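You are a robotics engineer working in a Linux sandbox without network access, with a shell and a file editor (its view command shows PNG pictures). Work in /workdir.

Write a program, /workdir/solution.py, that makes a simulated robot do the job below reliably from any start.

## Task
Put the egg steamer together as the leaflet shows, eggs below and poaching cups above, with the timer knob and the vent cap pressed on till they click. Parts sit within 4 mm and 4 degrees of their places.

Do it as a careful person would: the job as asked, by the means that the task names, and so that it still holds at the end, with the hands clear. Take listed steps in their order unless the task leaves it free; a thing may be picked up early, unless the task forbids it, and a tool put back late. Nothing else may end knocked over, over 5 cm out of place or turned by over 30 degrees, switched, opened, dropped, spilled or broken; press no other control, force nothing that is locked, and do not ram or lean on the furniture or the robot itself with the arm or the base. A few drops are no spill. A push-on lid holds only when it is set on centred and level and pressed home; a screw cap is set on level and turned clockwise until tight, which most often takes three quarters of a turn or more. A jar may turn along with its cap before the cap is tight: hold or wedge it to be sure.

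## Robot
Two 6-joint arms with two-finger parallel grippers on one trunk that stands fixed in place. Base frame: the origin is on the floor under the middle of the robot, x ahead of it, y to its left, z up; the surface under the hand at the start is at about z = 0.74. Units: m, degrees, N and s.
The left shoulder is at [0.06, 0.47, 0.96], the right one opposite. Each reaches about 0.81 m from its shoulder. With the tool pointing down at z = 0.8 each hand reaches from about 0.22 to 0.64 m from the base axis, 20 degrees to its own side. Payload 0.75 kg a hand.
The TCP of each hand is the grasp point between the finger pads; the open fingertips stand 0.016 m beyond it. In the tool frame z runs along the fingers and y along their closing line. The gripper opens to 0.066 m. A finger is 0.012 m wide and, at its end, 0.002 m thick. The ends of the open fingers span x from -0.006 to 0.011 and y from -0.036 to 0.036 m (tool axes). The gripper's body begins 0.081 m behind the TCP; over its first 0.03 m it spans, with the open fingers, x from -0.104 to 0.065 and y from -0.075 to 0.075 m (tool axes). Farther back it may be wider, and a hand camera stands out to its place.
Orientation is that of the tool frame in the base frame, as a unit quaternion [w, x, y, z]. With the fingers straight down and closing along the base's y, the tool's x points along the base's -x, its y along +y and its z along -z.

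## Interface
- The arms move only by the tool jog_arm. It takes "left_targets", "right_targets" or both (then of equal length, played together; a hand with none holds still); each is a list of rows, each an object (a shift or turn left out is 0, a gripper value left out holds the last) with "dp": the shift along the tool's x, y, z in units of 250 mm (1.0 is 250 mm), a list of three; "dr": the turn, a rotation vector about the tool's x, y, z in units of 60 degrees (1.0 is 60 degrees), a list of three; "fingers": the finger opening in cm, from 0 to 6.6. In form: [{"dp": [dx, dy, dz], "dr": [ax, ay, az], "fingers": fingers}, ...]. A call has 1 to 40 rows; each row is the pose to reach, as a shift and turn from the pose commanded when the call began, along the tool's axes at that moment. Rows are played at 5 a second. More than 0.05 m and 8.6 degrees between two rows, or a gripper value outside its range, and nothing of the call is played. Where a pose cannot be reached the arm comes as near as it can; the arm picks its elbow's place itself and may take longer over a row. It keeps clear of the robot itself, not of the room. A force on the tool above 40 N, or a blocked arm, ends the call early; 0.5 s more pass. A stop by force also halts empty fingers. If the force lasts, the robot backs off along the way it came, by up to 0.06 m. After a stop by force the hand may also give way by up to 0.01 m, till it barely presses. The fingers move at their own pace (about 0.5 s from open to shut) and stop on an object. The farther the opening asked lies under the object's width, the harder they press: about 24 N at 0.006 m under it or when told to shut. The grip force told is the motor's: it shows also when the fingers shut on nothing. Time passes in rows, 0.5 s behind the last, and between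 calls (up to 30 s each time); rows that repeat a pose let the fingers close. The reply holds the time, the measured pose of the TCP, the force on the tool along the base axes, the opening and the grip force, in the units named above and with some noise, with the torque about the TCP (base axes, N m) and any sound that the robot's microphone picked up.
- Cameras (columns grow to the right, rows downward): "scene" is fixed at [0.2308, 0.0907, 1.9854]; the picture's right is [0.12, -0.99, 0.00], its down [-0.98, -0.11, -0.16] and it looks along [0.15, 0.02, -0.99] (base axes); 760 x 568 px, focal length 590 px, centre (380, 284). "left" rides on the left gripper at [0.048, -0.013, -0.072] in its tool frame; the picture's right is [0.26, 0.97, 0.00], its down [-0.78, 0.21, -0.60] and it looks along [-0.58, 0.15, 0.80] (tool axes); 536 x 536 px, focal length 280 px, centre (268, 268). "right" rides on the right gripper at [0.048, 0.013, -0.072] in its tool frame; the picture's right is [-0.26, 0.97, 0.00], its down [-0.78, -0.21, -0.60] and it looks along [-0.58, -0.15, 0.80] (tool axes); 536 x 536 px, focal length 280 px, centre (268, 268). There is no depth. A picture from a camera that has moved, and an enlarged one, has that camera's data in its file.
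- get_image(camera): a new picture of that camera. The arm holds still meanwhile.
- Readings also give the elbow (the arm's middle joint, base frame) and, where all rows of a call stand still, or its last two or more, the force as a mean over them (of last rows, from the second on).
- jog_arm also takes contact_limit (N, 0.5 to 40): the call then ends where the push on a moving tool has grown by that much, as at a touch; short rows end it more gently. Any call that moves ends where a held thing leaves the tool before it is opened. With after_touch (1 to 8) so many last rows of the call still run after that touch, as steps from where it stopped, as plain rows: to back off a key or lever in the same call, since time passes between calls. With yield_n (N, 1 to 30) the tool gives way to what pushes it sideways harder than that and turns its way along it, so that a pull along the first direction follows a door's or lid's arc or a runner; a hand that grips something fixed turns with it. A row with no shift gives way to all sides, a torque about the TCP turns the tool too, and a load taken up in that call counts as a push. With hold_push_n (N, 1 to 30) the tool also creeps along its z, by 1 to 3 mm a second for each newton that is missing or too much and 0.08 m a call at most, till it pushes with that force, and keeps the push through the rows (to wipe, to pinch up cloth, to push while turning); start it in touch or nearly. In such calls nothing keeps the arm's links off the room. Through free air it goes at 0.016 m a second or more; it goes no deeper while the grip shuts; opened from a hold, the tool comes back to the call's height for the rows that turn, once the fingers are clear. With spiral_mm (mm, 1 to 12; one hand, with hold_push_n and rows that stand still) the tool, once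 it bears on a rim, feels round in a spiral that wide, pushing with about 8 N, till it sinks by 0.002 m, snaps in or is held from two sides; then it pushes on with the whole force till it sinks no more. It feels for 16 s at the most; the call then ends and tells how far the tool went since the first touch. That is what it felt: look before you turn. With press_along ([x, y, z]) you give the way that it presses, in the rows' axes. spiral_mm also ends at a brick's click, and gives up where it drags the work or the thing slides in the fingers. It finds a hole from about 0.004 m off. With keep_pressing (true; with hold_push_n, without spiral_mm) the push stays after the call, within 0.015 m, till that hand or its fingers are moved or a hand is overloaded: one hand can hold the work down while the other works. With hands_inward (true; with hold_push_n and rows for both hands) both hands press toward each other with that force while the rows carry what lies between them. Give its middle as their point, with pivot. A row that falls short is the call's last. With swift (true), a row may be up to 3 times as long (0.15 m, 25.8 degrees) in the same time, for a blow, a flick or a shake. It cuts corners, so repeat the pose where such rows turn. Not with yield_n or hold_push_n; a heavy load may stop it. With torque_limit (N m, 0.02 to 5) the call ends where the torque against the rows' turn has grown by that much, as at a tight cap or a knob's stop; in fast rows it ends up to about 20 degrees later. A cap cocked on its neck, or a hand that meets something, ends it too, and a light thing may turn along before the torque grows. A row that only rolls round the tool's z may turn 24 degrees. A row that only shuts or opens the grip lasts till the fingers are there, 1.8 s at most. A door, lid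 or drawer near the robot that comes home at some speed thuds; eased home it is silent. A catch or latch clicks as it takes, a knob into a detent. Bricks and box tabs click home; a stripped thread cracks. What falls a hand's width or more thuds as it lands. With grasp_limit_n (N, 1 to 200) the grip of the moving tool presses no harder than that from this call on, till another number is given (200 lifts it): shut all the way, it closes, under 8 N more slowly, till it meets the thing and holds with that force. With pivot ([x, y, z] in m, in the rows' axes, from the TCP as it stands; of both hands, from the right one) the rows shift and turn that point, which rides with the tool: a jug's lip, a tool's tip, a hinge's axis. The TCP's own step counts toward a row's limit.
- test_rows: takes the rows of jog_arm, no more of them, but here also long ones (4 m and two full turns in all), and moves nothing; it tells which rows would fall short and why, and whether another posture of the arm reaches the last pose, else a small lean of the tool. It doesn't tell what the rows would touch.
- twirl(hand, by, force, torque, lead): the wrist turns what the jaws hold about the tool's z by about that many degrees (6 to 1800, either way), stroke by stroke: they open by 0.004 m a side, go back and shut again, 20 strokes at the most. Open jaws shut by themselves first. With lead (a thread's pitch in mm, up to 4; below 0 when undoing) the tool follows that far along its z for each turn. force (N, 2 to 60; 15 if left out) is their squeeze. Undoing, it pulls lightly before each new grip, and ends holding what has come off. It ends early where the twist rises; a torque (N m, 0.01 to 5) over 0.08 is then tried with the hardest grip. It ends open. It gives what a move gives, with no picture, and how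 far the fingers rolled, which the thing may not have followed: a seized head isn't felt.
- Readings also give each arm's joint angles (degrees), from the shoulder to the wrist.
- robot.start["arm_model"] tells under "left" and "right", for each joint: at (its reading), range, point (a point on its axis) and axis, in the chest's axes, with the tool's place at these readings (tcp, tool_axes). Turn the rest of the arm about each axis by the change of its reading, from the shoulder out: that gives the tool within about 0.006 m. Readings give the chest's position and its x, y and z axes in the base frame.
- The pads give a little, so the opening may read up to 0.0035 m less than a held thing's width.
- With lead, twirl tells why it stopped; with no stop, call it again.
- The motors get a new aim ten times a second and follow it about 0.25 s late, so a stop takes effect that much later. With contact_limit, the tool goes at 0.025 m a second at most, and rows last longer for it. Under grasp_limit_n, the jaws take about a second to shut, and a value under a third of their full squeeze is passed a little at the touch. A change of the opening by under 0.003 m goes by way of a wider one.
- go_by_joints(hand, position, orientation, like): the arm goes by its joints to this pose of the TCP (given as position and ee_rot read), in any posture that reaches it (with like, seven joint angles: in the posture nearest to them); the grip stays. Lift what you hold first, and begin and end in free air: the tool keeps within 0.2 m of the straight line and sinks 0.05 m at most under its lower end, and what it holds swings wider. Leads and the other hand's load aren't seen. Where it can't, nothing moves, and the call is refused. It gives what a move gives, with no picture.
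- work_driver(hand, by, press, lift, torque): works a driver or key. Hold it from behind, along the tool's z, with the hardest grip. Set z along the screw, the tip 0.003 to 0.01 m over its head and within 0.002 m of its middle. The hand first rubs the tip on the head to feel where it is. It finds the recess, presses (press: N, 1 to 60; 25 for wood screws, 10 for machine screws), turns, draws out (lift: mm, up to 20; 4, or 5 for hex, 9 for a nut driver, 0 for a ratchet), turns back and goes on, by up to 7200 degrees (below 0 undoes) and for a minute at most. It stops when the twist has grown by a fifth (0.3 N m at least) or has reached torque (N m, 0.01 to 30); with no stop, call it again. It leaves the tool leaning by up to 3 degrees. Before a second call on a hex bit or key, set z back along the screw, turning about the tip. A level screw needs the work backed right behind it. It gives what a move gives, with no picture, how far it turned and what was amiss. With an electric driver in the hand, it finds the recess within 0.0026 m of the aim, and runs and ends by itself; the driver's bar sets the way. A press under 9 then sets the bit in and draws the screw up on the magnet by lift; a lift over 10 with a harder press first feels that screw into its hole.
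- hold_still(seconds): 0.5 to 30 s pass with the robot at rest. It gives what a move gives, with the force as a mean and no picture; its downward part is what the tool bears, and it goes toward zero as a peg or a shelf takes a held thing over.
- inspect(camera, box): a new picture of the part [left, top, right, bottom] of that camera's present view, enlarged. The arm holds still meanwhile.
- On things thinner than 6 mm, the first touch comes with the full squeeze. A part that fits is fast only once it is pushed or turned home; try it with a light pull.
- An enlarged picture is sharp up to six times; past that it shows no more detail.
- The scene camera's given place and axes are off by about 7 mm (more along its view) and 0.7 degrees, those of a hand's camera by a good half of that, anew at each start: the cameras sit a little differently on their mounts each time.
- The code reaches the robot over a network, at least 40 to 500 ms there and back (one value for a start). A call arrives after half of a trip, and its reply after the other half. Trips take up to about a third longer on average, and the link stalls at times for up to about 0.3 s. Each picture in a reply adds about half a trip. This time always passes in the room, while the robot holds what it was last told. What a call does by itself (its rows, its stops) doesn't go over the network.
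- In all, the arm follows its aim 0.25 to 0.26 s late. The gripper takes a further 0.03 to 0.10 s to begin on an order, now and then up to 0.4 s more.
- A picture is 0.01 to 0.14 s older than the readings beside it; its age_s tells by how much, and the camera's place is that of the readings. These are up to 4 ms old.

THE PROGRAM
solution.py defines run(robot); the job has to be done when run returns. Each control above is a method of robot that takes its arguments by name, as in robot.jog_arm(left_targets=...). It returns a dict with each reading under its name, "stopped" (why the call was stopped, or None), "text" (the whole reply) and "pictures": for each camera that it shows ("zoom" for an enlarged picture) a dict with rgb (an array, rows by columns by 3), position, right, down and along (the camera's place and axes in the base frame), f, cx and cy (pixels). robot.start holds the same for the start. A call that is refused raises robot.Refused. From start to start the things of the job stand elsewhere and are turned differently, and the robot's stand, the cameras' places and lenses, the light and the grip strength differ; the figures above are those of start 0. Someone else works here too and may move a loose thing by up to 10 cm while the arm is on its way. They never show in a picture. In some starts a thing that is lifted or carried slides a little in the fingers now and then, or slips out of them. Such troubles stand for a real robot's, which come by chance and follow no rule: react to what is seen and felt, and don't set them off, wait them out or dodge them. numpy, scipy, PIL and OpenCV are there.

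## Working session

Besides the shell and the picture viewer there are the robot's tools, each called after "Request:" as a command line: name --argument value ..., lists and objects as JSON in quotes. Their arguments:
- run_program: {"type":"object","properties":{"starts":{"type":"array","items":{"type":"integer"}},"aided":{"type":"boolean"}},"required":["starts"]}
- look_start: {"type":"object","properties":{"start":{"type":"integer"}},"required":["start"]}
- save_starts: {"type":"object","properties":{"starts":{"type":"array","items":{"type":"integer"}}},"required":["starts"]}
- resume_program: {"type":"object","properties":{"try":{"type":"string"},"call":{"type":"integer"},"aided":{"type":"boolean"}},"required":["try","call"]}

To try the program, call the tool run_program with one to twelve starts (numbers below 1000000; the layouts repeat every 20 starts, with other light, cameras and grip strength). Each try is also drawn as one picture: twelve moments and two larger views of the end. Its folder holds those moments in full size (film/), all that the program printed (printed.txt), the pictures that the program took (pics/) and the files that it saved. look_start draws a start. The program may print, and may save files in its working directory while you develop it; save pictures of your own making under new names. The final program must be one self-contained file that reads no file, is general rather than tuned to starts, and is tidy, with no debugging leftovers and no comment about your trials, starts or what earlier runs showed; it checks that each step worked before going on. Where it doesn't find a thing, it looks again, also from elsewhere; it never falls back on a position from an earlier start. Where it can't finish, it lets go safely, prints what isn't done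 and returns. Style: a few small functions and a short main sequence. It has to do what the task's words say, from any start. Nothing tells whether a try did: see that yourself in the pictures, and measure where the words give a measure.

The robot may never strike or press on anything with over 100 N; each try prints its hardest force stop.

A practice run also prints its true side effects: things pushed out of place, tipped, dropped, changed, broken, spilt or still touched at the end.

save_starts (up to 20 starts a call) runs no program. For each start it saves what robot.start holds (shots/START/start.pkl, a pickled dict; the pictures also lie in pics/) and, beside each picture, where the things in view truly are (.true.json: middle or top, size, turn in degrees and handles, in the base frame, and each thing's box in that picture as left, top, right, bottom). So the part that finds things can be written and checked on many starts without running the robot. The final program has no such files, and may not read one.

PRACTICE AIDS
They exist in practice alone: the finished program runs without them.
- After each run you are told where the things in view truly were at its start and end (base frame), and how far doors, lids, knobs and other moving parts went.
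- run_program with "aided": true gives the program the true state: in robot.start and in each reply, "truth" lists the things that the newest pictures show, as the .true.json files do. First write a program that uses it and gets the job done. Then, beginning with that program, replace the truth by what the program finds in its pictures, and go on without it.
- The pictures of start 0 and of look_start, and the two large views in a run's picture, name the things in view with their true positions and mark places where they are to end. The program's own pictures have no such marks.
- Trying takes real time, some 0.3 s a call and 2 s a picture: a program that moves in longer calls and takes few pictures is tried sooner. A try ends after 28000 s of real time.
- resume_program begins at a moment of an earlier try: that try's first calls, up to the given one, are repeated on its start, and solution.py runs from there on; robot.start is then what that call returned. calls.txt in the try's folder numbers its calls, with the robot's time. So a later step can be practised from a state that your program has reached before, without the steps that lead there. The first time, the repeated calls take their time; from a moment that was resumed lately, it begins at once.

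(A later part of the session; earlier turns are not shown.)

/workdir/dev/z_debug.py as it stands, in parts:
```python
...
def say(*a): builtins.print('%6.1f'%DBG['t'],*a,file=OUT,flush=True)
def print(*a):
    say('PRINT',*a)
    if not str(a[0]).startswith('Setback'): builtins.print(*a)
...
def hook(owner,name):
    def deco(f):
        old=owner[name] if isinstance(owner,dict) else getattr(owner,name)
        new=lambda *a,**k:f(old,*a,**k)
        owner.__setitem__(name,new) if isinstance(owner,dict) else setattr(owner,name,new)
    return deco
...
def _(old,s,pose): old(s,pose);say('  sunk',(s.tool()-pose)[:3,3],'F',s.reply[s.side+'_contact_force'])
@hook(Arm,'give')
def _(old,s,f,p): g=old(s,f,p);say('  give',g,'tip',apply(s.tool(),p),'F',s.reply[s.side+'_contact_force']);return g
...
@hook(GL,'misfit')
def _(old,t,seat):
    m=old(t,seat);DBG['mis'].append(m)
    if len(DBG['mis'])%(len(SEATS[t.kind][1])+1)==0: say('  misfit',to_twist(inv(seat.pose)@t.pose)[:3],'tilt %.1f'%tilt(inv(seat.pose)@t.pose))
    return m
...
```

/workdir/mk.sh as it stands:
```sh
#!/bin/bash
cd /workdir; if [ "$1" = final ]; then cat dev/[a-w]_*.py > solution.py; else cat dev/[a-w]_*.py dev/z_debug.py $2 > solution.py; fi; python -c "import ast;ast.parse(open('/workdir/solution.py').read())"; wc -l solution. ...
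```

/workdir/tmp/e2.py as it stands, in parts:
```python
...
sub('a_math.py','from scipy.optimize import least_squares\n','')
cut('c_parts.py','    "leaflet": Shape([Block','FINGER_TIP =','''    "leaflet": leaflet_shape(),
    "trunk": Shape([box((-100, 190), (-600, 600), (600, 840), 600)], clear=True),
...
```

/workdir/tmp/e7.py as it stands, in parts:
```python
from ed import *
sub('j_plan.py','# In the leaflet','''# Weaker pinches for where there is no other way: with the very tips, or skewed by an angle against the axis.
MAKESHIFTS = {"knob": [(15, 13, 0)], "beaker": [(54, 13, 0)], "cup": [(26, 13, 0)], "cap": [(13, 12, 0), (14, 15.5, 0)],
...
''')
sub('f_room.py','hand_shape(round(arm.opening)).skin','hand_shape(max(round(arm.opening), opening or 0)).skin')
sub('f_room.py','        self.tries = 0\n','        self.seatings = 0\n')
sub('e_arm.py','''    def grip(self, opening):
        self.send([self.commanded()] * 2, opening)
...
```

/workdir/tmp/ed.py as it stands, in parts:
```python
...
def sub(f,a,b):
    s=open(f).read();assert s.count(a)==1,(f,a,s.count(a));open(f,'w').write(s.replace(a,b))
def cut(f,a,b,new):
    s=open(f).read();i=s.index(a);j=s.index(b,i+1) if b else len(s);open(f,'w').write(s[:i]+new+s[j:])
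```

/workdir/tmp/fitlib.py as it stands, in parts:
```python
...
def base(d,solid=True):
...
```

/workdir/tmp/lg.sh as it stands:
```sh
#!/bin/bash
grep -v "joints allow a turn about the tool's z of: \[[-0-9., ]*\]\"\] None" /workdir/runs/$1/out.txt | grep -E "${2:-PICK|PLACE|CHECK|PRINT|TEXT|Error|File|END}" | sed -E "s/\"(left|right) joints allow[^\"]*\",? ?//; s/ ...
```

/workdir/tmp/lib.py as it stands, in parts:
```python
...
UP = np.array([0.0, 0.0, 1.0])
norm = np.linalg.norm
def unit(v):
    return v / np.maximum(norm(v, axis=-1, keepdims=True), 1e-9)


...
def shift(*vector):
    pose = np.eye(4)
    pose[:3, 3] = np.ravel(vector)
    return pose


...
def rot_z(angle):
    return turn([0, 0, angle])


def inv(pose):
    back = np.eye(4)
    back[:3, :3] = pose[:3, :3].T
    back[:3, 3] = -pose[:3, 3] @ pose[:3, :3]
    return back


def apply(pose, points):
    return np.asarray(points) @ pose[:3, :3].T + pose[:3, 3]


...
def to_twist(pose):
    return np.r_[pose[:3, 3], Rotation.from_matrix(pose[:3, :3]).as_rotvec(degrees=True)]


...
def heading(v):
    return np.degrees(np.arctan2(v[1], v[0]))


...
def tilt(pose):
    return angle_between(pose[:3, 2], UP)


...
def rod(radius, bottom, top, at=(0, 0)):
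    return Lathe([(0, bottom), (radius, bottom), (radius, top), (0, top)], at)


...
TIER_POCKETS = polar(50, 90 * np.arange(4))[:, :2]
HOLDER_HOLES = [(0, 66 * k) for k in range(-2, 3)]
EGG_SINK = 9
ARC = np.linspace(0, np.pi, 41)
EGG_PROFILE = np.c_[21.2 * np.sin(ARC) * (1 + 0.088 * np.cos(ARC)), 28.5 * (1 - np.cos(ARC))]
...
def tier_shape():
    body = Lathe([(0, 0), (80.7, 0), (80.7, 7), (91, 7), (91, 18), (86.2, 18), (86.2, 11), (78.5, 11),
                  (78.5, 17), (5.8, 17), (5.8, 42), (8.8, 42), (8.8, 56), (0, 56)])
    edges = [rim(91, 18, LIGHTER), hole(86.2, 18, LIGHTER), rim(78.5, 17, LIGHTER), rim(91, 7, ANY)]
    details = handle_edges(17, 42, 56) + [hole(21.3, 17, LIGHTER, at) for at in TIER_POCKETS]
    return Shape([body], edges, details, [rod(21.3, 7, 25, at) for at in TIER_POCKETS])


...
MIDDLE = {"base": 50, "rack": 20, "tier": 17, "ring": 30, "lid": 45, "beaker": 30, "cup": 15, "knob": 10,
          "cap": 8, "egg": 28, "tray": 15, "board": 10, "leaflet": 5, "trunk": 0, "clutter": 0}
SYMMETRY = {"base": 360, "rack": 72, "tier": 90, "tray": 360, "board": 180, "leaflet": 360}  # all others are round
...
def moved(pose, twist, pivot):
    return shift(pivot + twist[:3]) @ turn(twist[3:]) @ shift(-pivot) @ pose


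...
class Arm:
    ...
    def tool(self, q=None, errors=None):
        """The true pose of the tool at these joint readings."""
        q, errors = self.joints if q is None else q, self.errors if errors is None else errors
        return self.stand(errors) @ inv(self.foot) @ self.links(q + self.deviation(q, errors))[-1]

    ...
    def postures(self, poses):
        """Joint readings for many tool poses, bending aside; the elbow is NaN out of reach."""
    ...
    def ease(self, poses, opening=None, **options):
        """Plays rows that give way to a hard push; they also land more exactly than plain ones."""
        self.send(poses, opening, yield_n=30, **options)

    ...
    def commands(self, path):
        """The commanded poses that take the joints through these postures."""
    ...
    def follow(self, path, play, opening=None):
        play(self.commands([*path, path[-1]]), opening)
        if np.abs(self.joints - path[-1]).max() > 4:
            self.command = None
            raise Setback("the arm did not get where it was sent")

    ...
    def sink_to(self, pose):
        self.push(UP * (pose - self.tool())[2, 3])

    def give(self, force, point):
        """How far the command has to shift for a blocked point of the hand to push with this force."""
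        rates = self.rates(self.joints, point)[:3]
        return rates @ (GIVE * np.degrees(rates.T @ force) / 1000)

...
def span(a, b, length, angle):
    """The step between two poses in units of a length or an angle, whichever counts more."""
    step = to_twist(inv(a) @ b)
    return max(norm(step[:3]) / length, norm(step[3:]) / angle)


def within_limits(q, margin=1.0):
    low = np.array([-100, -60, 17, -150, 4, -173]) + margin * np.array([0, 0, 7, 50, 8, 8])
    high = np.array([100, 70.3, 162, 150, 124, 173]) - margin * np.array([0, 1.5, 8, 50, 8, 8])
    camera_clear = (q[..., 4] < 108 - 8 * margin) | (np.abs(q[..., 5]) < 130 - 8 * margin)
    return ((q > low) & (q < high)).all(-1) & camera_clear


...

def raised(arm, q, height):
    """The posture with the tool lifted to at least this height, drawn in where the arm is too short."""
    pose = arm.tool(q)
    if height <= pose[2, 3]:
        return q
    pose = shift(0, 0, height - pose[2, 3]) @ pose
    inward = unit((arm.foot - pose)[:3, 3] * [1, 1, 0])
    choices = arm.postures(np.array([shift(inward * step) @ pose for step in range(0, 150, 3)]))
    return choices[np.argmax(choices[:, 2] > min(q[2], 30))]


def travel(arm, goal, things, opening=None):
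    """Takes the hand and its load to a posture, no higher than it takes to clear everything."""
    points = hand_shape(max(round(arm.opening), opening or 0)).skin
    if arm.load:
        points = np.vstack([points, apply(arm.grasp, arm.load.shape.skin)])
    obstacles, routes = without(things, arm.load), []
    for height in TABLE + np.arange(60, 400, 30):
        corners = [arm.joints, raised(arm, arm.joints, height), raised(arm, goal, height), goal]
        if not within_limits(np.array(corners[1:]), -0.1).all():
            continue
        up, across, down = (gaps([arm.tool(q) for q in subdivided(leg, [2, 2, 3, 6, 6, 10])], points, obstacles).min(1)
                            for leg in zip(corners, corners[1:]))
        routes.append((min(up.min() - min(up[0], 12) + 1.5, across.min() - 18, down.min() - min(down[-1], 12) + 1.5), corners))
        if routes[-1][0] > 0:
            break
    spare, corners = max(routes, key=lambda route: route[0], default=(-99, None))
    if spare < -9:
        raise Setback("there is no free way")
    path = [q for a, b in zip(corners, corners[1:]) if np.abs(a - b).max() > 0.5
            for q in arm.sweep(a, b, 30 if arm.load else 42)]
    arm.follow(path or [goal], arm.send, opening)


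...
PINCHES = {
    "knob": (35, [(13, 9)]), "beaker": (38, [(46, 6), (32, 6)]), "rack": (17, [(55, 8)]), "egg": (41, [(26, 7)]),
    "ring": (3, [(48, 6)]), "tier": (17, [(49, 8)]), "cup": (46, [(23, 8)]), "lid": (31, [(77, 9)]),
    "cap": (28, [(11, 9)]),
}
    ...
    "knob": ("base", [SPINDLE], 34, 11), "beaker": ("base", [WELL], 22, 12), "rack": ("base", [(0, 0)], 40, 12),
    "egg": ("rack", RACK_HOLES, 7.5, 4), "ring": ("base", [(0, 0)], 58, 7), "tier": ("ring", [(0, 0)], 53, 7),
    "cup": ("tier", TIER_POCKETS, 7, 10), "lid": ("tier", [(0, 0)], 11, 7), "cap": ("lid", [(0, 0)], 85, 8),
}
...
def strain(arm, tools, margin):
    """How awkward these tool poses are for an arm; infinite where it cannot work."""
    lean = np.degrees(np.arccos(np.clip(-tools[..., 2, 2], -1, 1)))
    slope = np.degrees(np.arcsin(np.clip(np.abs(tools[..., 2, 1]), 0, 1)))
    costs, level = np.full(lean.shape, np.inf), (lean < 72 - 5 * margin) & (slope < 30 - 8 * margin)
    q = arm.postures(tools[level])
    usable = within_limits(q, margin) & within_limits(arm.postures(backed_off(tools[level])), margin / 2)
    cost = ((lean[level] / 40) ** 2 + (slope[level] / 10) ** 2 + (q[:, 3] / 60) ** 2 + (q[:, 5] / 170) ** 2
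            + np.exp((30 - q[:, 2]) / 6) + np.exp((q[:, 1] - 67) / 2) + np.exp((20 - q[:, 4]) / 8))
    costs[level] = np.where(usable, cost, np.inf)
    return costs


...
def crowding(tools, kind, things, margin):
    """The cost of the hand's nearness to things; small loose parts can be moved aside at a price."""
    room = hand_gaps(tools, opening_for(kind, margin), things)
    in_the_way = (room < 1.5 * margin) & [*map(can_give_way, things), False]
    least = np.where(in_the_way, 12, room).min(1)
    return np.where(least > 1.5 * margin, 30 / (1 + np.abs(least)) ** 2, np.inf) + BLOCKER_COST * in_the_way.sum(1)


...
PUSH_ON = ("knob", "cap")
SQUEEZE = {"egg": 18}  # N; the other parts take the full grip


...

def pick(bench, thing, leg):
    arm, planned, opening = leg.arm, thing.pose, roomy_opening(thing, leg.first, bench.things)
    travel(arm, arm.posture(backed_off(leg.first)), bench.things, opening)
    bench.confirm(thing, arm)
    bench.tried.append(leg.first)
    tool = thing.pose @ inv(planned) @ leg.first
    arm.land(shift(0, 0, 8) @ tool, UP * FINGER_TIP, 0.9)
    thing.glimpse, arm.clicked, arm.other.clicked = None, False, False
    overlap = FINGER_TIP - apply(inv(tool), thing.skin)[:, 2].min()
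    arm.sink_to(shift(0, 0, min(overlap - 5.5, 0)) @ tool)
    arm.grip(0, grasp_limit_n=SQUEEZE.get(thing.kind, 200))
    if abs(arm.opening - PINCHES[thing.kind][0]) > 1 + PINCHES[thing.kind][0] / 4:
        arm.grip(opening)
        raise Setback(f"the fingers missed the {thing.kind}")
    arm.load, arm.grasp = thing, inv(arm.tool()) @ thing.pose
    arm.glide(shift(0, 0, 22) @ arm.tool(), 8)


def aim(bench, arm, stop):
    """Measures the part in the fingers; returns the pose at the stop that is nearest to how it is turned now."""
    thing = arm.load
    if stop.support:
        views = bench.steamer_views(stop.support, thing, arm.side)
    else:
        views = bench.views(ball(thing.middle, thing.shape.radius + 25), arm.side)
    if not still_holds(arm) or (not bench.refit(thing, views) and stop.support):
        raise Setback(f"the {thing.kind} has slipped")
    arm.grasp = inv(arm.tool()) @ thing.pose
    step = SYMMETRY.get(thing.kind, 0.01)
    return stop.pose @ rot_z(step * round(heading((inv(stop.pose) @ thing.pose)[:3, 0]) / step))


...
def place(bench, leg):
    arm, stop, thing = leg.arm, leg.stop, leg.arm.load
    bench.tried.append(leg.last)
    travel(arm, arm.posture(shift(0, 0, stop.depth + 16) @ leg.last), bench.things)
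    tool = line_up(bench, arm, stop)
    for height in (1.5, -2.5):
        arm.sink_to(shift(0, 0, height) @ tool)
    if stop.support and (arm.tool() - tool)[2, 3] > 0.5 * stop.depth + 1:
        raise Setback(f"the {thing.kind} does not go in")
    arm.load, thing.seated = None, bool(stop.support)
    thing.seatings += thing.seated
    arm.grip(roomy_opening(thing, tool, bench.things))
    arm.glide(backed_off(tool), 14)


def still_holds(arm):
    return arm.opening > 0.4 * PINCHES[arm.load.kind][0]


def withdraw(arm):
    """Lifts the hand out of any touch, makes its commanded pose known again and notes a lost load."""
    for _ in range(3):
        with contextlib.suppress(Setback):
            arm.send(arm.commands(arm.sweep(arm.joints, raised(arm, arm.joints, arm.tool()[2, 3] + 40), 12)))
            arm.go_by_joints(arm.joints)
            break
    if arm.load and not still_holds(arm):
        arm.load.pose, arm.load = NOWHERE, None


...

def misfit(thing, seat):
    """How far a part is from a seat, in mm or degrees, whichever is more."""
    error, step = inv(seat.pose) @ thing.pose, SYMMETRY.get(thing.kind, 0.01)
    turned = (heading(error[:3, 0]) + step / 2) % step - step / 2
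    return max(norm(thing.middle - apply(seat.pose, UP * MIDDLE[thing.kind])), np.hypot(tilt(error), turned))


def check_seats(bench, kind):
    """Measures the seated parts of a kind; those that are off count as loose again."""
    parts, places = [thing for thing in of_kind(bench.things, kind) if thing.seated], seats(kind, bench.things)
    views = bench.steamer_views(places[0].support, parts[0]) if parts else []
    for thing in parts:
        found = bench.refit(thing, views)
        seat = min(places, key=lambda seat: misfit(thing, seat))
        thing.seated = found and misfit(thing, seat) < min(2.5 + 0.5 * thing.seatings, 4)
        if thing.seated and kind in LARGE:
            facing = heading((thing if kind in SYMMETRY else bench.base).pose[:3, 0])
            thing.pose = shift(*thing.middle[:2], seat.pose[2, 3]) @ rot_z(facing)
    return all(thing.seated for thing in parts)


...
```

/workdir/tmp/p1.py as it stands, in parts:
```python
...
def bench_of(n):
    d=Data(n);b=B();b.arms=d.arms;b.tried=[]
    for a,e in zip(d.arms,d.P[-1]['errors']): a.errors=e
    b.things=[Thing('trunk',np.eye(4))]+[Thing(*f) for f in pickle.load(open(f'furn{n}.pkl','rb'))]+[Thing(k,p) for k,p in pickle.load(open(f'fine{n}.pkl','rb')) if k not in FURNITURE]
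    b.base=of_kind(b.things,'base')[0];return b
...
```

```bash
cd /workdir/tmp; cat > ed1.py <<'EOF'
from ed import *
sub('c_parts.py','EGG_SINK = 9\n','EGG_SINK = 9.7\n')
sub('c_parts.py','[rod(21.3, 7, 25, at) for at in TIER_POCKETS]','[rod(21.3, 11, 25, at) for at in TIER_POCKETS]')
sub('j_plan.py','RACK_HOLES, 7.5, 4)','RACK_HOLES, 6.3, 4)')
sub('j_plan.py','TIER_POCKETS, 7, 10)','TIER_POCKETS, 11, 6)')
sub('j_plan.py','30 / (1 + np.abs(least)) ** 2','120 / (1 + np.abs(least)) ** 2')
sub('j_plan.py','np.exp((30 - q[:, 2]) / 6)','np.exp((35 - q[:, 2]) / 6)')
sub('e_arm.py','''        if np.abs(self.joints - path[-1]).max() > 4:''','''        if span(self.tool(), self.tool(path[-1]), 22, 5) > 1:''')
sub('e_arm.py','''    def give(self, force, point):''','''    def touch_down(self, pose):
        """Sinks until the tool is at the pose's height or is borne, and then stops pushing."""
        self.sink_to(shift(0, 0, 1.5) @ pose)
        lag = 0
        for _ in range(4):
            above = (self.tool() - pose)[2, 3]
            if above < 0.2 or lag > 2.5:
                break
            self.sink_to(shift(0, 0, -0.6) @ pose)
            lag += (self.tool() - pose)[2, 3] + 0.6
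        self.ease(self.commands([self.joints] * 2))

    def give(self, force, point):''')
cut('f_room.py','def raised(','def travel(','''def raised(arm, q, height):
    """The posture with the tool lifted to at least this height, drawn in or leaning where the arm needs it."""
    pose = arm.tool(q)
    if height <= pose[2, 3]:
        return q
    pose = shift(0, 0, height - pose[2, 3]) @ pose
    inward = unit((arm.foot - pose)[:3, 3] * [1, 1, 0])
    changes = sorted(itertools.product(range(0, 150, 4), range(0, 40, 4)), key=lambda change: change[0] + 6 * change[1])
    choices = arm.postures(np.array([moved(pose, np.r_[inward * step, np.cross(UP, inward) * lean], pose[:3, 3])
                                     for step, lean in changes]))
    return choices[np.argmax(within_limits(choices, 0) & (choices[:, 2] > min(q[2], 30)))]


''')
sub('k_act.py','''    if abs(arm.opening - PINCHES[thing.kind][0]) > 1 + PINCHES[thing.kind][0] / 4:
''','''    if not grips(arm, thing):
''')
sub('k_act.py','''    for height in (1.5, -2.5):
        arm.sink_to(shift(0, 0, height) @ tool)
''','''    arm.touch_down(tool)
''')
cut('k_act.py','def still_holds(','def withdraw(','')
sub('k_act.py','def pick(bench','''def grips(arm, thing):
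    """Whether the shut fingers stand about as far apart as the part is wide."""
    width = PINCHES[thing.kind][0]
    return max(0.12 * width, 0.8 * width - 4) < arm.opening < 1.3 * width + 1


def pick(bench''')
sub('k_act.py','if not still_holds(arm) or','if not grips(arm, thing) or')
sub('k_act.py','if arm.load and not still_holds(arm):','if arm.load and not grips(arm, arm.load):')
sub('k_act.py','SQUEEZE = {"egg": 18}  # N; the other parts take the full grip','SQUEEZE = {"egg": 18}  # N; the other parts take the full grip\nSAG = {"egg": 1.4}  # an egg that leans goes on leaning slowly, so its tilt counts for more')
sub('k_act.py','''    return stop.pose @ rot_z(step * round(''','''    centring = np.clip(off_axis(stop, bench.base), -0.5, 0.5)
    return shift(-centring) @ stop.pose @ rot_z(step * round(''')
sub('k_act.py','def aim(bench','''def off_axis(stop, base):
    """How far the support of a seat stands off the base's axis."""
    return ((stop.support or base).pose - base.pose)[:3, 3] * [1, 1, 0]


def aim(bench''')
cut('k_act.py','def misfit(','def check_seats(','''def misfit(thing, seat, base):
    """How far a part is from a seat, as it stands and as it should, in mm or degrees, whichever is more."""
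    error, step = inv(seat.pose) @ thing.pose, SYMMETRY.get(thing.kind, 0.01)
    turned = (heading(error[:3, 0]) + step / 2) % step - step / 2
    away = thing.middle - apply(seat.pose, UP * MIDDLE[thing.kind])
    return max(norm(away), norm(away + off_axis(seat, base)), np.hypot(tilt(error) * SAG.get(thing.kind, 1), turned))


''')
sub('k_act.py','key=lambda seat: misfit(thing, seat))','key=lambda seat: misfit(thing, seat, bench.base))')
sub('k_act.py','found and misfit(thing, seat) <','found and misfit(thing, seat, bench.base) <')
sub('z_debug.py','''def _(old,t,seat):
    m=old(t,seat);''','''def _(old,t,seat,base):
    m=old(t,seat,base);''')
sub('z_debug.py','''@hook(Arm,'give')''','''@hook(Arm,'touch_down')
def _(old,s,pose): old(s,pose);say('  relaxed',(s.tool()-pose)[:3,3],to_twist(s.tool()@inv(pose))[3:])
@hook(Arm,'give')''')
EOF
python ed1.py; cd /workdir; ./mk.sh dev; cd tmp; cat ../dev/[a-w]_*.py > lib.py; cat f1.py; cat par.sh; cat > f2.py <<'EOF'
from p1 import *
b=bench_of(22);a=b.arms[0]
q=np.array([-30,20,60,0,104,160.])
for h in (0,40,80,150,220):
    r=raised(a,q,a.tool(q)[2,3]+h);print(h,r.round(),a.tool(r)[:3,3].round(),round(lean(a.tool(r))))
t0=time.time();raised(a,q,1000);print(time.time()-t0)
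EOF
NOCAT=1 python f2.py
```

```text
1950 solution.py
from runlog import *
R=Run('018_start27');e=[p for p in R.picks if 1204<p['t']<1206][0];b=R.state(e);print([round(x['opening'][1],2) for x in R.V.values() if 270<x['t']<280][:1])
cup=max(of_kind(b.things,'cup'),key=lambda t:t.middle[2]);r=next_route(b,[t for t in of_kind(b.things,'cup')],[hardest_seat(b,'cup')]);L=r.legs[0];a=L.arm;print(len(r.legs),r.cost,r.thing.middle)
a.joints=a.posture(shift(0,0,22)@L.first);a.load=r.thing;a.grasp=inv(L.first)@r.thing.pose;a.opening=46;goal=a.posture(shift(0,0,18)@L.last);print(a.joints,goal)
for h in TABLE+np.arange(60,400,60): print(h,raised(a,a.joints,h),raised(a,goal,h))
#!/bin/bash
# par.sh script : run on starts 20..39 in two halves
cd /workdir/tmp; cat ../dev/[a-w]_*.py > lib.py; export NOCAT=1 OMP_NUM_THREADS=1 OPENBLAS_NUM_THREADS=1
python $1 $(seq 20 29) > o1.txt 2>&1 & python $1 $(seq 30 39) > o2.txt 2>&1; wait; cat o1.txt o2.txt
0 [-30.  20.  60.   0. 104. 160.] [ 438.  240. 1075.] 2
40 [-30.  19.  54.  -0. 107. 160.] [ 438.  240. 1114.] 2
80 [-30.  15.  52.  -0. 105. 160.] [ 438.  240. 1154.] 10
150 [-30.  13.  43.  -0. 105. 160.] [ 439.  240. 1224.] 22
220 [-30.  13.  30.  -1. 105. 160.] [ 432.  244. 1295.] 34
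0.00022983551025390625
```

Request:
run_program --starts '[20,21,22,24,26,28,34,36]' --aided true

```text
start 20: the program ran to its end; ended at 2767 s after 1543 calls; force stops 0; side effects: none; picture: runs/019_start20/film.png
truly, at the start (base frame, m): steamer base middle [0.621, 0.115, 0.772], turned -94.0 degrees; egg rack middle [0.356, 0.384, 0.781], turned -88.0 degrees; brown egg middle [0.474, 0.181, 0.767], turned -81.0 degrees; brown egg middle [0.422, 0.189, 0.781], turned -90.0 degrees; brown egg middle [0.507, 0.099, 0.76], turned 64.0 degrees; brown egg middle [0.559, -0.09, 0.76], turned 134.0 degrees; brown egg middle [0.481, -0.13, 0.76], turned 13.0 degrees; steam ring middle [0.606, 0.51, 0.78], turned 96.0 degrees; poaching tier middle [0.394, -0.291, 0.778], turned -84.0 degrees; poaching cup middle [0.339, 0.269, 0.765], turned -2.0 degrees; poaching cup middle [0.354, 0.177, 0.765], turned -90.0 degrees; poaching cup middle [0.354, 0.099, 0.765], turned -90.0 degrees; poaching cup middle [0.304, 0.028, 0.76], turned 140.0 degrees; domed lid middle [0.618, -0.376, 0.796], turned -102.0 degrees; water beaker middle [0.505, -0.038, 0.758], turned -70.0 degrees; vent cap middle [0.586, -0.129, 0.748], turned 77.0 degrees
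truly, at the end (base frame, m): steamer base middle [0.621, 0.115, 0.772], turned -94.0 degrees; egg rack middle [0.624, 0.151, 0.811], turned -89.0 degrees; brown egg middle [0.641, 0.104, 0.814], turned 87.0 degrees; brown egg middle [0.674, 0.153, 0.814], turned -175.0 degrees; brown egg middle [0.582, 0.18, 0.815], turned 37.0 degrees; brown egg middle [0.584, 0.121, 0.814], turned 141.0 degrees; brown egg middle [0.638, 0.2, 0.814], turned -39.0 degrees; steam ring middle [0.624, 0.151, 0.828], turned 110.0 degrees; poaching tier middle [0.624, 0.151, 0.879], turned -4.0 degrees; poaching cup middle [0.674, 0.147, 0.877], turned -152.0 degrees; poaching cup middle [0.629, 0.201, 0.877], turned -149.0 degrees; poaching cup middle [0.575, 0.153, 0.877], turned -150.0 degrees; poaching cup middle [0.621, 0.101, 0.877], turned -35.0 degrees; domed lid middle [0.624, 0.15, 0.908], turned -63.0 degrees; water beaker middle [0.648, 0.02, 0.792], turned -149.0 degrees; vent cap middle [0.624, 0.15, 0.955], turned -66.0 degrees
The steamer is assembled.

start 21: the program ran to its end; ended at 642 s after 430 calls; force stops 0; side effects: es egg2 on the floor; picture: runs/019_start21/film.png
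truly, at the start (base frame, m): steamer base middle [0.581, 0.043, 0.772], turned -90.0 degrees; egg rack middle [0.369, 0.467, 0.779], turned -112.0 degrees; brown egg middle [0.611, 0.287, 0.76], turned 44.0 degrees; brown egg middle [0.422, 0.189, 0.781], turned -90.0 degrees; brown egg middle [0.325, 0.18, 0.778], turned -41.0 degrees; brown egg middle [0.519, 0.207, 0.76], turned -85.0 degrees; brown egg middle [0.449, -0.077, 0.778], turned 105.0 degrees; steam ring middle [0.602, 0.43, 0.78], turned -8.0 degrees; poaching tier middle [0.417, -0.28, 0.778], turned -90.0 degrees; poaching cup middle [0.29, 0.261, 0.761], turned 106.0 degrees; poaching cup middle [0.532, 0.289, 0.755], turned 151.0 degrees; poaching cup middle [0.354, 0.099, 0.765], turned -90.0 degrees; poaching cup middle [0.354, 0.021, 0.765], turned -90.0 degrees; domed lid middle [0.613, -0.28, 0.796], turned -90.0 degrees; water beaker middle [0.354, -0.052, 0.78], turned -90.0 degrees; vent cap middle [0.387, -0.144, 0.758], turned 158.0 degrees
truly, at the end (base frame, m): steamer base middle [0.581, 0.043, 0.772], turned -90.0 degrees; egg rack middle [0.58, 0.079, 0.811], turned 53.0 degrees; brown egg middle [0.611, 0.287, 0.76], turned 44.0 degrees; brown egg middle [0.422, 0.189, 0.781], turned -90.0 degrees; brown egg middle [0.177, 0.48, 0.02], turned -124.0 degrees; brown egg middle [0.519, 0.207, 0.76], turned -85.0 degrees; brown egg middle [0.485, -0.069, 0.76], turned 125.0 degrees; steam ring middle [0.602, 0.43, 0.78], turned -8.0 degrees; poaching tier middle [0.417, -0.28, 0.778], turned -90.0 degrees; poaching cup middle [0.289, 0.263, 0.761], turned 93.0 degrees; poaching cup middle [0.532, 0.289, 0.755], turned 151.0 degrees; poaching cup middle [0.354, 0.099, 0.765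], turned -90.0 degrees; poaching cup middle [0.354, 0.021, 0.765], turned -90.0 degrees; domed lid middle [0.613, -0.28, 0.796], turned -90.0 degrees; water beaker middle [0.616, -0.049, 0.792], turned 170.0 degrees; vent cap middle [0.387, -0.144, 0.758], turned 158.0 degrees
Stopping: the egg is not to be seen
Not done: egg, ring, tier, cup, lid, cap.

start 22: the program ran to its end; ended at 1710 s after 944 calls; force stops 0; side effects: none; picture: runs/019_start22/film.png
truly, at the start (base frame, m): steamer base middle [0.53, -0.005, 0.772], turned -90.0 degrees; egg rack middle [0.338, 0.428, 0.781], turned -23.0 degrees; brown egg middle [0.424, 0.187, 0.766], turned 116.0 degrees; brown egg middle [0.298, -0.029, 0.778], turned 157.0 degrees; brown egg middle [0.327, -0.185, 0.778], turned -169.0 degrees; brown egg middle [0.433, 0.283, 0.778], turned 170.0 degrees; brown egg middle [0.406, -0.235, 0.76], turned -180.0 degrees; steam ring middle [0.557, 0.458, 0.78], turned -99.0 degrees; poaching tier middle [0.357, -0.361, 0.778], turned -90.0 degrees; poaching cup middle [0.611, 0.305, 0.765], turned -39.0 degrees; poaching cup middle [0.328, 0.253, 0.765], turned -142.0 degrees; poaching cup middle [0.304, 0.049, 0.765], turned -90.0 degrees; poaching cup middle [0.552, 0.179, 0.755], turned -25.0 degrees; domed lid middle [0.558, -0.407, 0.796], turned 96.0 degrees; water beaker middle [0.273, -0.113, 0.78], turned 35.0 degrees; vent cap middle [0.578, -0.172, 0.748], turned -162.0 degrees
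truly, at the end (base frame, m): steamer base middle [0.53, -0.005, 0.772], turned -90.0 degrees; egg rack middle [0.53, 0.031, 0.811], turned -161.0 degrees; brown egg middle [0.546, -0.016, 0.814], turned 104.0 degrees; brown egg middle [0.373, -0.06, 0.78], turned 95.0 degrees; brown egg middle [0.428, -0.085, 0.761], turned 139.0 degrees; brown egg middle [0.58, 0.032, 0.814], turned -4.0 degrees; brown egg middle [0.545, 0.078, 0.814], turned -138.0 degrees; steam ring middle [0.557, 0.458, 0.78], turned -99.0 degrees; poaching tier middle [0.357, -0.361, 0.778], turned -90.0 degrees; poaching cup middle [0.611, 0.305, 0.765], turned -39.0 degrees; poaching cup middle [0.328, 0.254, 0.765], turned -142.0 degrees; poaching cup middle [0.304, 0.049, 0.765], turned -90.0 degrees; poaching cup middle [0.552, 0.177, 0.755], turned -24.0 degrees; domed lid middle [0.558, -0.407, 0.796], turned 96.0 degrees; water beaker middle [0.565, -0.096, 0.792], turned 34.0 degrees; vent cap middle [0.578, -0.172, 0.748], turned -162.0 degrees
Stopping: the egg cannot be set down
Not done: egg, ring, tier, cup, lid, cap.

start 24: the program ran to its end; ended at 2026 s after 1174 calls; force stops 0; side effects: none; picture: runs/019_start24/film.png
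truly, at the start (base frame, m): steamer base middle [0.573, -0.056, 0.772], turned -88.0 degrees; egg rack middle [0.375, 0.385, 0.781], turned 23.0 degrees; brown egg middle [0.37, 0.226, 0.778], turned -13.0 degrees; brown egg middle [0.579, 0.181, 0.768], turned -88.0 degrees; brown egg middle [0.642, 0.157, 0.76], turned 24.0 degrees; brown egg middle [0.422, -0.043, 0.781], turned -90.0 degrees; brown egg middle [0.422, -0.109, 0.781], turned -90.0 degrees; steam ring middle [0.599, 0.393, 0.78], turned 77.0 degrees; poaching tier middle [0.4, -0.448, 0.778], turned -162.0 degrees; poaching cup middle [0.306, 0.057, 0.761], turned -7.0 degrees; poaching cup middle [0.473, 0.201, 0.76], turned 88.0 degrees; poaching cup middle [0.478, -0.236, 0.755], turned -137.0 degrees; poaching cup middle [0.354, -0.079, 0.765], turned -90.0 degrees; domed lid middle [0.613, -0.38, 0.796], turned -90.0 degrees; water beaker middle [0.348, -0.167, 0.78], turned 143.0 degrees; vent cap middle [0.584, -0.236, 0.748], turned -170.0 degrees
truly, at the end (base frame, m): steamer base middle [0.573, -0.056, 0.772], turned -88.0 degrees; egg rack middle [0.57, -0.02, 0.811], turned -161.0 degrees; brown egg middle [0.529, 0.009, 0.814], turned -103.0 degrees; brown egg middle [0.586, -0.068, 0.814], turned 23.0 degrees; brown egg middle [0.53, -0.05, 0.814], turned -48.0 degrees; brown egg middle [0.62, -0.02, 0.814], turned -49.0 degrees; brown egg middle [0.585, 0.028, 0.814], turned -67.0 degrees; steam ring middle [0.571, -0.021, 0.828], turned 96.0 degrees; poaching tier middle [0.571, -0.021, 0.879], turned 2.0 degrees; poaching cup middle [0.62, -0.019, 0.877], turned -147.0 degrees; poaching cup middle [0.57, 0.028, 0.877], turned 152.0 degrees; poaching cup middle [0.521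, -0.022, 0.877], turned -86.0 degrees; poaching cup middle [0.572, -0.07, 0.877], turned 164.0 degrees; domed lid middle [0.57, -0.02, 0.908], turned -115.0 degrees; water beaker middle [0.611, -0.147, 0.792], turned 73.0 degrees; vent cap middle [0.57, -0.02, 0.955], turned -106.0 degrees
The steamer is assembled.

start 26: the program ran to its end; ended at 3494 s after 1695 calls; force stops 0; side effects: none; picture: runs/019_start26/film.png
truly, at the start (base frame, m): steamer base middle [0.606, -0.142, 0.772], turned -176.0 degrees; egg rack middle [0.416, 0.252, 0.781], turned -18.0 degrees; brown egg middle [0.683, 0.055, 0.768], turned -149.0 degrees; brown egg middle [0.582, -0.329, 0.76], turned 166.0 degrees; brown egg middle [0.37, -0.311, 0.77], turned 61.0 degrees; brown egg middle [0.422, -0.143, 0.781], turned -90.0 degrees; brown egg middle [0.486, -0.284, 0.76], turned -142.0 degrees; steam ring middle [0.639, 0.247, 0.78], turned 9.0 degrees; poaching tier middle [0.393, -0.573, 0.778], turned -75.0 degrees; poaching cup middle [0.312, 0.096, 0.762], turned -92.0 degrees; poaching cup middle [0.499, 0.064, 0.755], turned 43.0 degrees; poaching cup middle [0.342, -0.047, 0.765], turned 39.0 degrees; poaching cup middle [0.302, -0.165, 0.76], turned -167.0 degrees; domed lid middle [0.623, -0.51, 0.796], turned -88.0 degrees; water beaker middle [0.336, -0.242, 0.78], turned -157.0 degrees; vent cap middle [0.662, -0.363, 0.748], turned -109.0 degrees
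truly, at the end (base frame, m): steamer base middle [0.606, -0.142, 0.772], turned -176.0 degrees; egg rack middle [0.64, -0.139, 0.811], turned -36.0 degrees; brown egg middle [0.639, -0.188, 0.814], turned -68.0 degrees; brown egg middle [0.61, -0.098, 0.814], turned -68.0 degrees; brown egg middle [0.669, -0.098, 0.814], turned -77.0 degrees; brown egg middle [0.687, -0.154, 0.814], turned -32.0 degrees; brown egg middle [0.592, -0.153, 0.814], turned -41.0 degrees; steam ring middle [0.64, -0.137, 0.828], turned 12.0 degrees; poaching tier middle [0.641, -0.135, 0.879], turned 96.0 degrees; poaching cup middle [0.636, -0.085, 0.877], turned 152.0 degrees; poaching cup middle [0.592, -0.139, 0.877], turned 39.0 degrees; poaching cup middle [0.646, -0.185, 0.877], turned 54.0 degrees; poaching cup middle [0.689, -0.13, 0.877], turned 20.0 degrees; domed lid middle [0.642, -0.133, 0.908], turned -44.0 degrees; water beaker middle [0.516, -0.182, 0.792], turned -161.0 degrees; vent cap middle [0.641, -0.133, 0.956], turned -49.0 degrees
Stopping: the cap does not come to sit right
Not done: cap.

start 28: the program ran to its end; ended at 2634 s after 1437 calls; force stops 0; side effects: none; picture: runs/019_start28/film.png
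truly, at the start (base frame, m): steamer base middle [0.58, 0.045, 0.772], turned -90.0 degrees; egg rack middle [0.389, 0.504, 0.778], turned 156.0 degrees; brown egg middle [0.48, 0.3, 0.76], turned 161.0 degrees; brown egg middle [0.422, 0.189, 0.781], turned -90.0 degrees; brown egg middle [0.422, 0.123, 0.781], turned -90.0 degrees; brown egg middle [0.648, 0.281, 0.76], turned 25.0 degrees; brown egg middle [0.352, -0.212, 0.778], turned -71.0 degrees; steam ring middle [0.595, 0.428, 0.78], turned 175.0 degrees; poaching tier middle [0.359, -0.352, 0.778], turned -86.0 degrees; poaching cup middle [0.37, 0.303, 0.765], turned -153.0 degrees; poaching cup middle [0.354, 0.177, 0.765], turned -90.0 degrees; poaching cup middle [0.354, 0.099, 0.765], turned -90.0 degrees; poaching cup middle [0.309, 0.034, 0.761], turned 168.0 degrees; domed lid middle [0.556, -0.31, 0.796], turned 2.0 degrees; water beaker middle [0.53, -0.14, 0.77], turned -133.0 degrees; vent cap middle [0.309, -0.066, 0.753], turned 152.0 degrees
truly, at the end (base frame, m): steamer base middle [0.58, 0.045, 0.772], turned -90.0 degrees; egg rack middle [0.579, 0.08, 0.811], turned 53.0 degrees; brown egg middle [0.629, 0.079, 0.814], turned 156.0 degrees; brown egg middle [0.538, 0.052, 0.814], turned -23.0 degrees; brown egg middle [0.54, 0.111, 0.815], turned 27.0 degrees; brown egg middle [0.594, 0.033, 0.815], turned 97.0 degrees; steam ring middle [0.578, 0.08, 0.828], turned -130.0 degrees; poaching tier middle [0.577, 0.079, 0.879], turned -90.0 degrees; poaching cup middle [0.578, 0.028, 0.877], turned 76.0 degrees; poaching cup middle [0.528, 0.079, 0.877], turned -113.0 degrees; poaching cup middle [0.578, 0.128, 0.877], turned -63.0 degrees; poaching cup middle [0.628, 0.077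, 0.877], turned -28.0 degrees; domed lid middle [0.579, 0.08, 0.908], turned -70.0 degrees; water beaker middle [0.615, -0.047, 0.792], turned -165.0 degrees; vent cap middle [0.579, 0.08, 0.955], turned -87.0 degrees; timer knob middle [0.55, -0.048, 0.784], turned -58.0 degrees
The steamer is assembled.

start 34: the program ran to its end; ended at 1862 s after 1069 calls; force stops 0; side effects: none; picture: runs/019_start34/film.png
truly, at the start (base frame, m): steamer base middle [0.594, -0.096, 0.772], turned 77.0 degrees; egg rack middle [0.406, 0.313, 0.781], turned -171.0 degrees; brown egg middle [0.587, 0.248, 0.778], turned -47.0 degrees; brown egg middle [0.412, 0.099, 0.781], turned -88.0 degrees; brown egg middle [0.414, 0.033, 0.781], turned -88.0 degrees; brown egg middle [0.417, -0.033, 0.781], turned -88.0 degrees; brown egg middle [0.624, 0.13, 0.768], turned -34.0 degrees; steam ring middle [0.608, 0.394, 0.78], turned 11.0 degrees; poaching tier middle [0.428, -0.376, 0.778], turned -89.0 degrees; poaching cup middle [0.341, 0.162, 0.765], turned -88.0 degrees; poaching cup middle [0.344, 0.084, 0.765], turned -88.0 degrees; poaching cup middle [0.304, -0.002, 0.762], turned 14.0 degrees; poaching cup middle [0.334, -0.117, 0.765], turned -83.0 degrees; domed lid middle [0.624, -0.373, 0.796], turned -89.0 degrees; water beaker middle [0.511, 0.154, 0.77], turned -112.0 degrees; vent cap middle [0.398, -0.22, 0.758], turned -58.0 degrees
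truly, at the end (base frame, m): steamer base middle [0.595, -0.096, 0.772], turned 77.0 degrees; egg rack middle [0.586, -0.131, 0.811], turned 5.0 degrees; brown egg middle [0.538, -0.12, 0.814], turned 109.0 degrees; brown egg middle [0.619, -0.168, 0.814], turned 163.0 degrees; brown egg middle [0.561, -0.174, 0.814], turned 136.0 degrees; steam ring middle [0.587, -0.131, 0.828], turned 7.0 degrees; poaching tier middle [0.587, -0.128, 0.879], turned -13.0 degrees; poaching cup middle [0.576, -0.177, 0.877], turned -110.0 degrees; poaching cup middle [0.599, -0.081, 0.877], turned -72.0 degrees; poaching cup middle [0.637, -0.14, 0.877], turned -160.0 degrees; poaching cup middle [0.539, -0.117, 0.877], turned -82.0 degrees; domed lid middle [0.587, -0.128, 0.908], turned -67.0 degrees; water beaker middle [0.583, 0.002, 0.792], turned 153.0 degrees; vent cap middle [0.587, -0.128, 0.955], turned -91.0 degrees; timer knob middle [0.645, -0.013, 0.785], turned -12.0 degrees; right parts board middle [0.526, -0.374, 0.745], turned -89.0 degrees
The steamer is assembled.

start 36: the program ran to its end; ended at 465 s after 342 calls; force stops 0; side effects: none; picture: runs/019_start36/film.png
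truly, at the start (base frame, m): steamer base middle [0.58, -0.055, 0.772], turned -90.0 degrees; egg rack middle [0.386, 0.365, 0.781], turned 75.0 degrees; brown egg middle [0.655, 0.202, 0.76], turned 125.0 degrees; brown egg middle [0.513, 0.149, 0.76], turned 53.0 degrees; brown egg middle [0.486, -0.234, 0.767], turned -101.0 degrees; brown egg middle [0.426, -0.055, 0.781], turned -88.0 degrees; brown egg middle [0.428, -0.121, 0.781], turned -88.0 degrees; steam ring middle [0.614, 0.403, 0.78], turned 104.0 degrees; poaching tier middle [0.415, -0.41, 0.778], turned -88.0 degrees; poaching cup middle [0.402, 0.211, 0.761], turned 152.0 degrees; poaching cup middle [0.474, 0.107, 0.755], turned 0.0 degrees; poaching cup middle [0.329, -0.012, 0.765], turned 109.0 degrees; poaching cup middle [0.308, 0.081, 0.761], turned -168.0 degrees; domed lid middle [0.628, -0.332, 0.796], turned 94.0 degrees; water beaker middle [0.362, -0.167, 0.78], turned -88.0 degrees; vent cap middle [0.422, 0.075, 0.758], turned -78.0 degrees
truly, at the end (base frame, m): steamer base middle [0.525, -0.063, 0.772], turned -44.0 degrees; egg rack middle [0.386, 0.365, 0.781], turned 75.0 degrees; brown egg middle [0.655, 0.202, 0.76], turned 125.0 degrees; brown egg middle [0.513, 0.149, 0.76], turned 53.0 degrees; brown egg middle [0.486, -0.234, 0.767], turned -101.0 degrees; brown egg middle [0.373, -0.069, 0.781], turned -91.0 degrees; brown egg middle [0.373, -0.135, 0.781], turned -90.0 degrees; steam ring middle [0.614, 0.403, 0.78], turned 104.0 degrees; poaching tier middle [0.415, -0.41, 0.778], turned -88.0 degrees; poaching cup middle [0.402, 0.211, 0.761], turned 152.0 degrees; poaching cup middle [0.474, 0.107, 0.755], turned 0.0 degrees; poaching cup middle [0.279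, -0.021, 0.765], turned 106.0 degrees; domed lid middle [0.628, -0.332, 0.796], turned 94.0 degrees; water beaker middle [0.305, -0.177, 0.78], turned -90.0 degrees; vent cap middle [0.375, 0.061, 0.758], turned -81.0 degrees; timer knob middle [0.571, -0.149, 0.784], turned -139.0 degrees
Stopping: there is no way to move the knob
Not done: knob, beaker, rack, egg, ring, tier, cup, lid, cap.
```

```bash
cd /workdir; tmp/lg.sh 019_start36 . 190 | awk '$1>150' | grep -v identify | head -70
```

```text
 188.7 calibrated right [-0.8 -0.1 0.1 2. 1.7 -0.9 -1. 3.3 -0.3 0.1 0. -0. 0.4 6.1 -3.1 0.1 -0.2 -0.2 0. -0. -0. -0. ]
 188.7 PICK knob right [314. -222. 756.] tilt 25 lean 7 call 116 cpu 71
 235.1 refit knob True 0.64 [64.] moved [0.3 0.6 -0.2 -0. 0. 0. ] [81] d002
 240.4 land 2 miss [-0.1 0.1 -0.3] q [47. 21. 124. -10. 29. 52.]
 241.6 sunk [-0.3 -0. 0. ] F [-0.7, 1.0, 2.5]
 242.9 grip 0 ->34.4 32.6
 244.8 PLACE knob seat [545. -145. 774.] tilt 0 lean 18 call 123
 250.7 anchor base [-0.5 0. 0. ] base [0. 0. 0.] drift [0. -0. -0.] [-0. -0.4 0.1] [-0.5 0.1 -0.5]
 250.7 refit knob True 0.65 [64. 61. 69.] moved [-0.2 0.4 0.2 -0.9 1. -0. ] [82, 83, 84] d003
 250.7 aim miss [0.7 1.5 27.1] [-1. 0.8 -0. ]
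 260.5 land 4 miss [0.2 -0.4 -0.2] q [28. 54. 53. 17. 68. 94.]
 260.5 anchor base [-0. -0. 0.] base [0. 0. 0.] drift [0.1 -0.1 -0. ] [-0. -0.4 0. ] [-0.5 0.1 -0.5]
 260.5 refit knob True 0.46 [71. 26. 23.] moved [0.4 0.7 0.5 -0.6 -1.5 0. ] [85, 86, 87] d004
 260.5 aim miss [0.8 0.2 15.3] [-0.8 -1.4 0. ]
 266.4 land 2 miss [0. 0.3 -0.2] q [27. 55. 51. 19. 70. 94.]
 266.4 anchor base [-0. 0. -0.] base [0. 0. 0.] drift [0.3 -0.2 -0.1] [-0. -0.4 0. ] [-0.6 0.1 -0.5]
 266.4 refit knob True 0.45 [71. 25. 22.] moved [0. 0.3 0.8 0.1 -1. 0. ] [88, 89, 90] d005
 266.4 aim miss [0.2 0.6 15.5] [-0.1 -0.9 -0. ]
 270.0 sunk [0.8 1.5 5.5] F [0.1, -1.3, 7.9]
 271.2 TEXT 141 jog_arm ['heard: snap'] None
 271.2 sunk [0.6 1.4 6.5] F [-6.1, -4.9, 14.5]
 272.3 relaxed [0.3 1.3 7. ] [0. -0.9 0. ]
 272.3 PRINT Setback: the knob does not go in
 272.3 withdraw from [546.6 -148.9 800. ] F [-7.5, -3.0, -3.1]
 275.0 PLACE knob seat [545. -144. 774.] tilt 0 lean 20 call 144
 281.9 TEXT 145 jog_arm ['heard: thud', 'stopped in row 30 (right hand): the held thing left the tool; the commanded pose is now the measured one'] stopped in row 30 (right hand): the held t
 281.9 PRINT Setback: stopped in row 30 (right hand): the held thing left the tool; the commanded pose is now the measured one
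 281.9 withdraw from [538.9 -151.3 849.5] F [-0.2, 0.5, -0.4]
 450.9 PRINT Stopping: there is no way to move the knob
 450.9 withdraw from [392. 534. 1070.] F [0.8, 0.3, -1.0]
 457.7 withdraw from [390. -530.5 1080. ] F [-0.4, 0.1, 0.1]
 464.6 PRINT Not done: knob, beaker, rack, egg, ring, tier, cup, lid, cap.
 464.6 TRUE base [35.5 0. -2. ] tilt 0 yaw 0
 464.6 TRUE rack [-361.8 211.3 10.1] tilt 0 yaw 119
 464.6 TRUE egg [-55.1 280.9 -8.5] tilt 105 yaw 169
 464.6 TRUE egg [-120.4 144.2 -8.5] tilt 105 yaw 97
 464.6 TRUE egg [126.2 -150.1 -1.5] tilt 17 yaw -57
 464.6 TRUE egg [-69.7 -109.9 12.5] tilt 1 yaw -47
 464.6 TRUE egg [-23.8 -157.4 12.5] tilt 0 yaw -46
 464.6 TRUE ring [-224.2 397. 10. ] tilt 0 yaw 148
 464.6 TRUE tier [197.4 -326. 10. ] tilt 0 yaw -44
 464.6 TRUE cup [-243.3 111.7 6. ] tilt 22 yaw 196
 464.6 TRUE cup [-119.3 86.9 0. ] tilt 0 yaw 44
 464.6 TRUE cup [-170.6 -140.7 10. ] tilt 0 yaw 150
 464.6 TRUE cup [-164.6 43.1 -740. ] tilt 0 yaw 145
 464.6 TRUE lid [296.5 -122. 9.5] tilt 0 yaw 138
 464.6 TRUE beaker [-43.6 -234.8 10. ] tilt 0 yaw -46
 464.6 TRUE cap [-158.5 -15. 10. ] tilt 0 yaw -37
 464.6 END cpu 189.791869709
```

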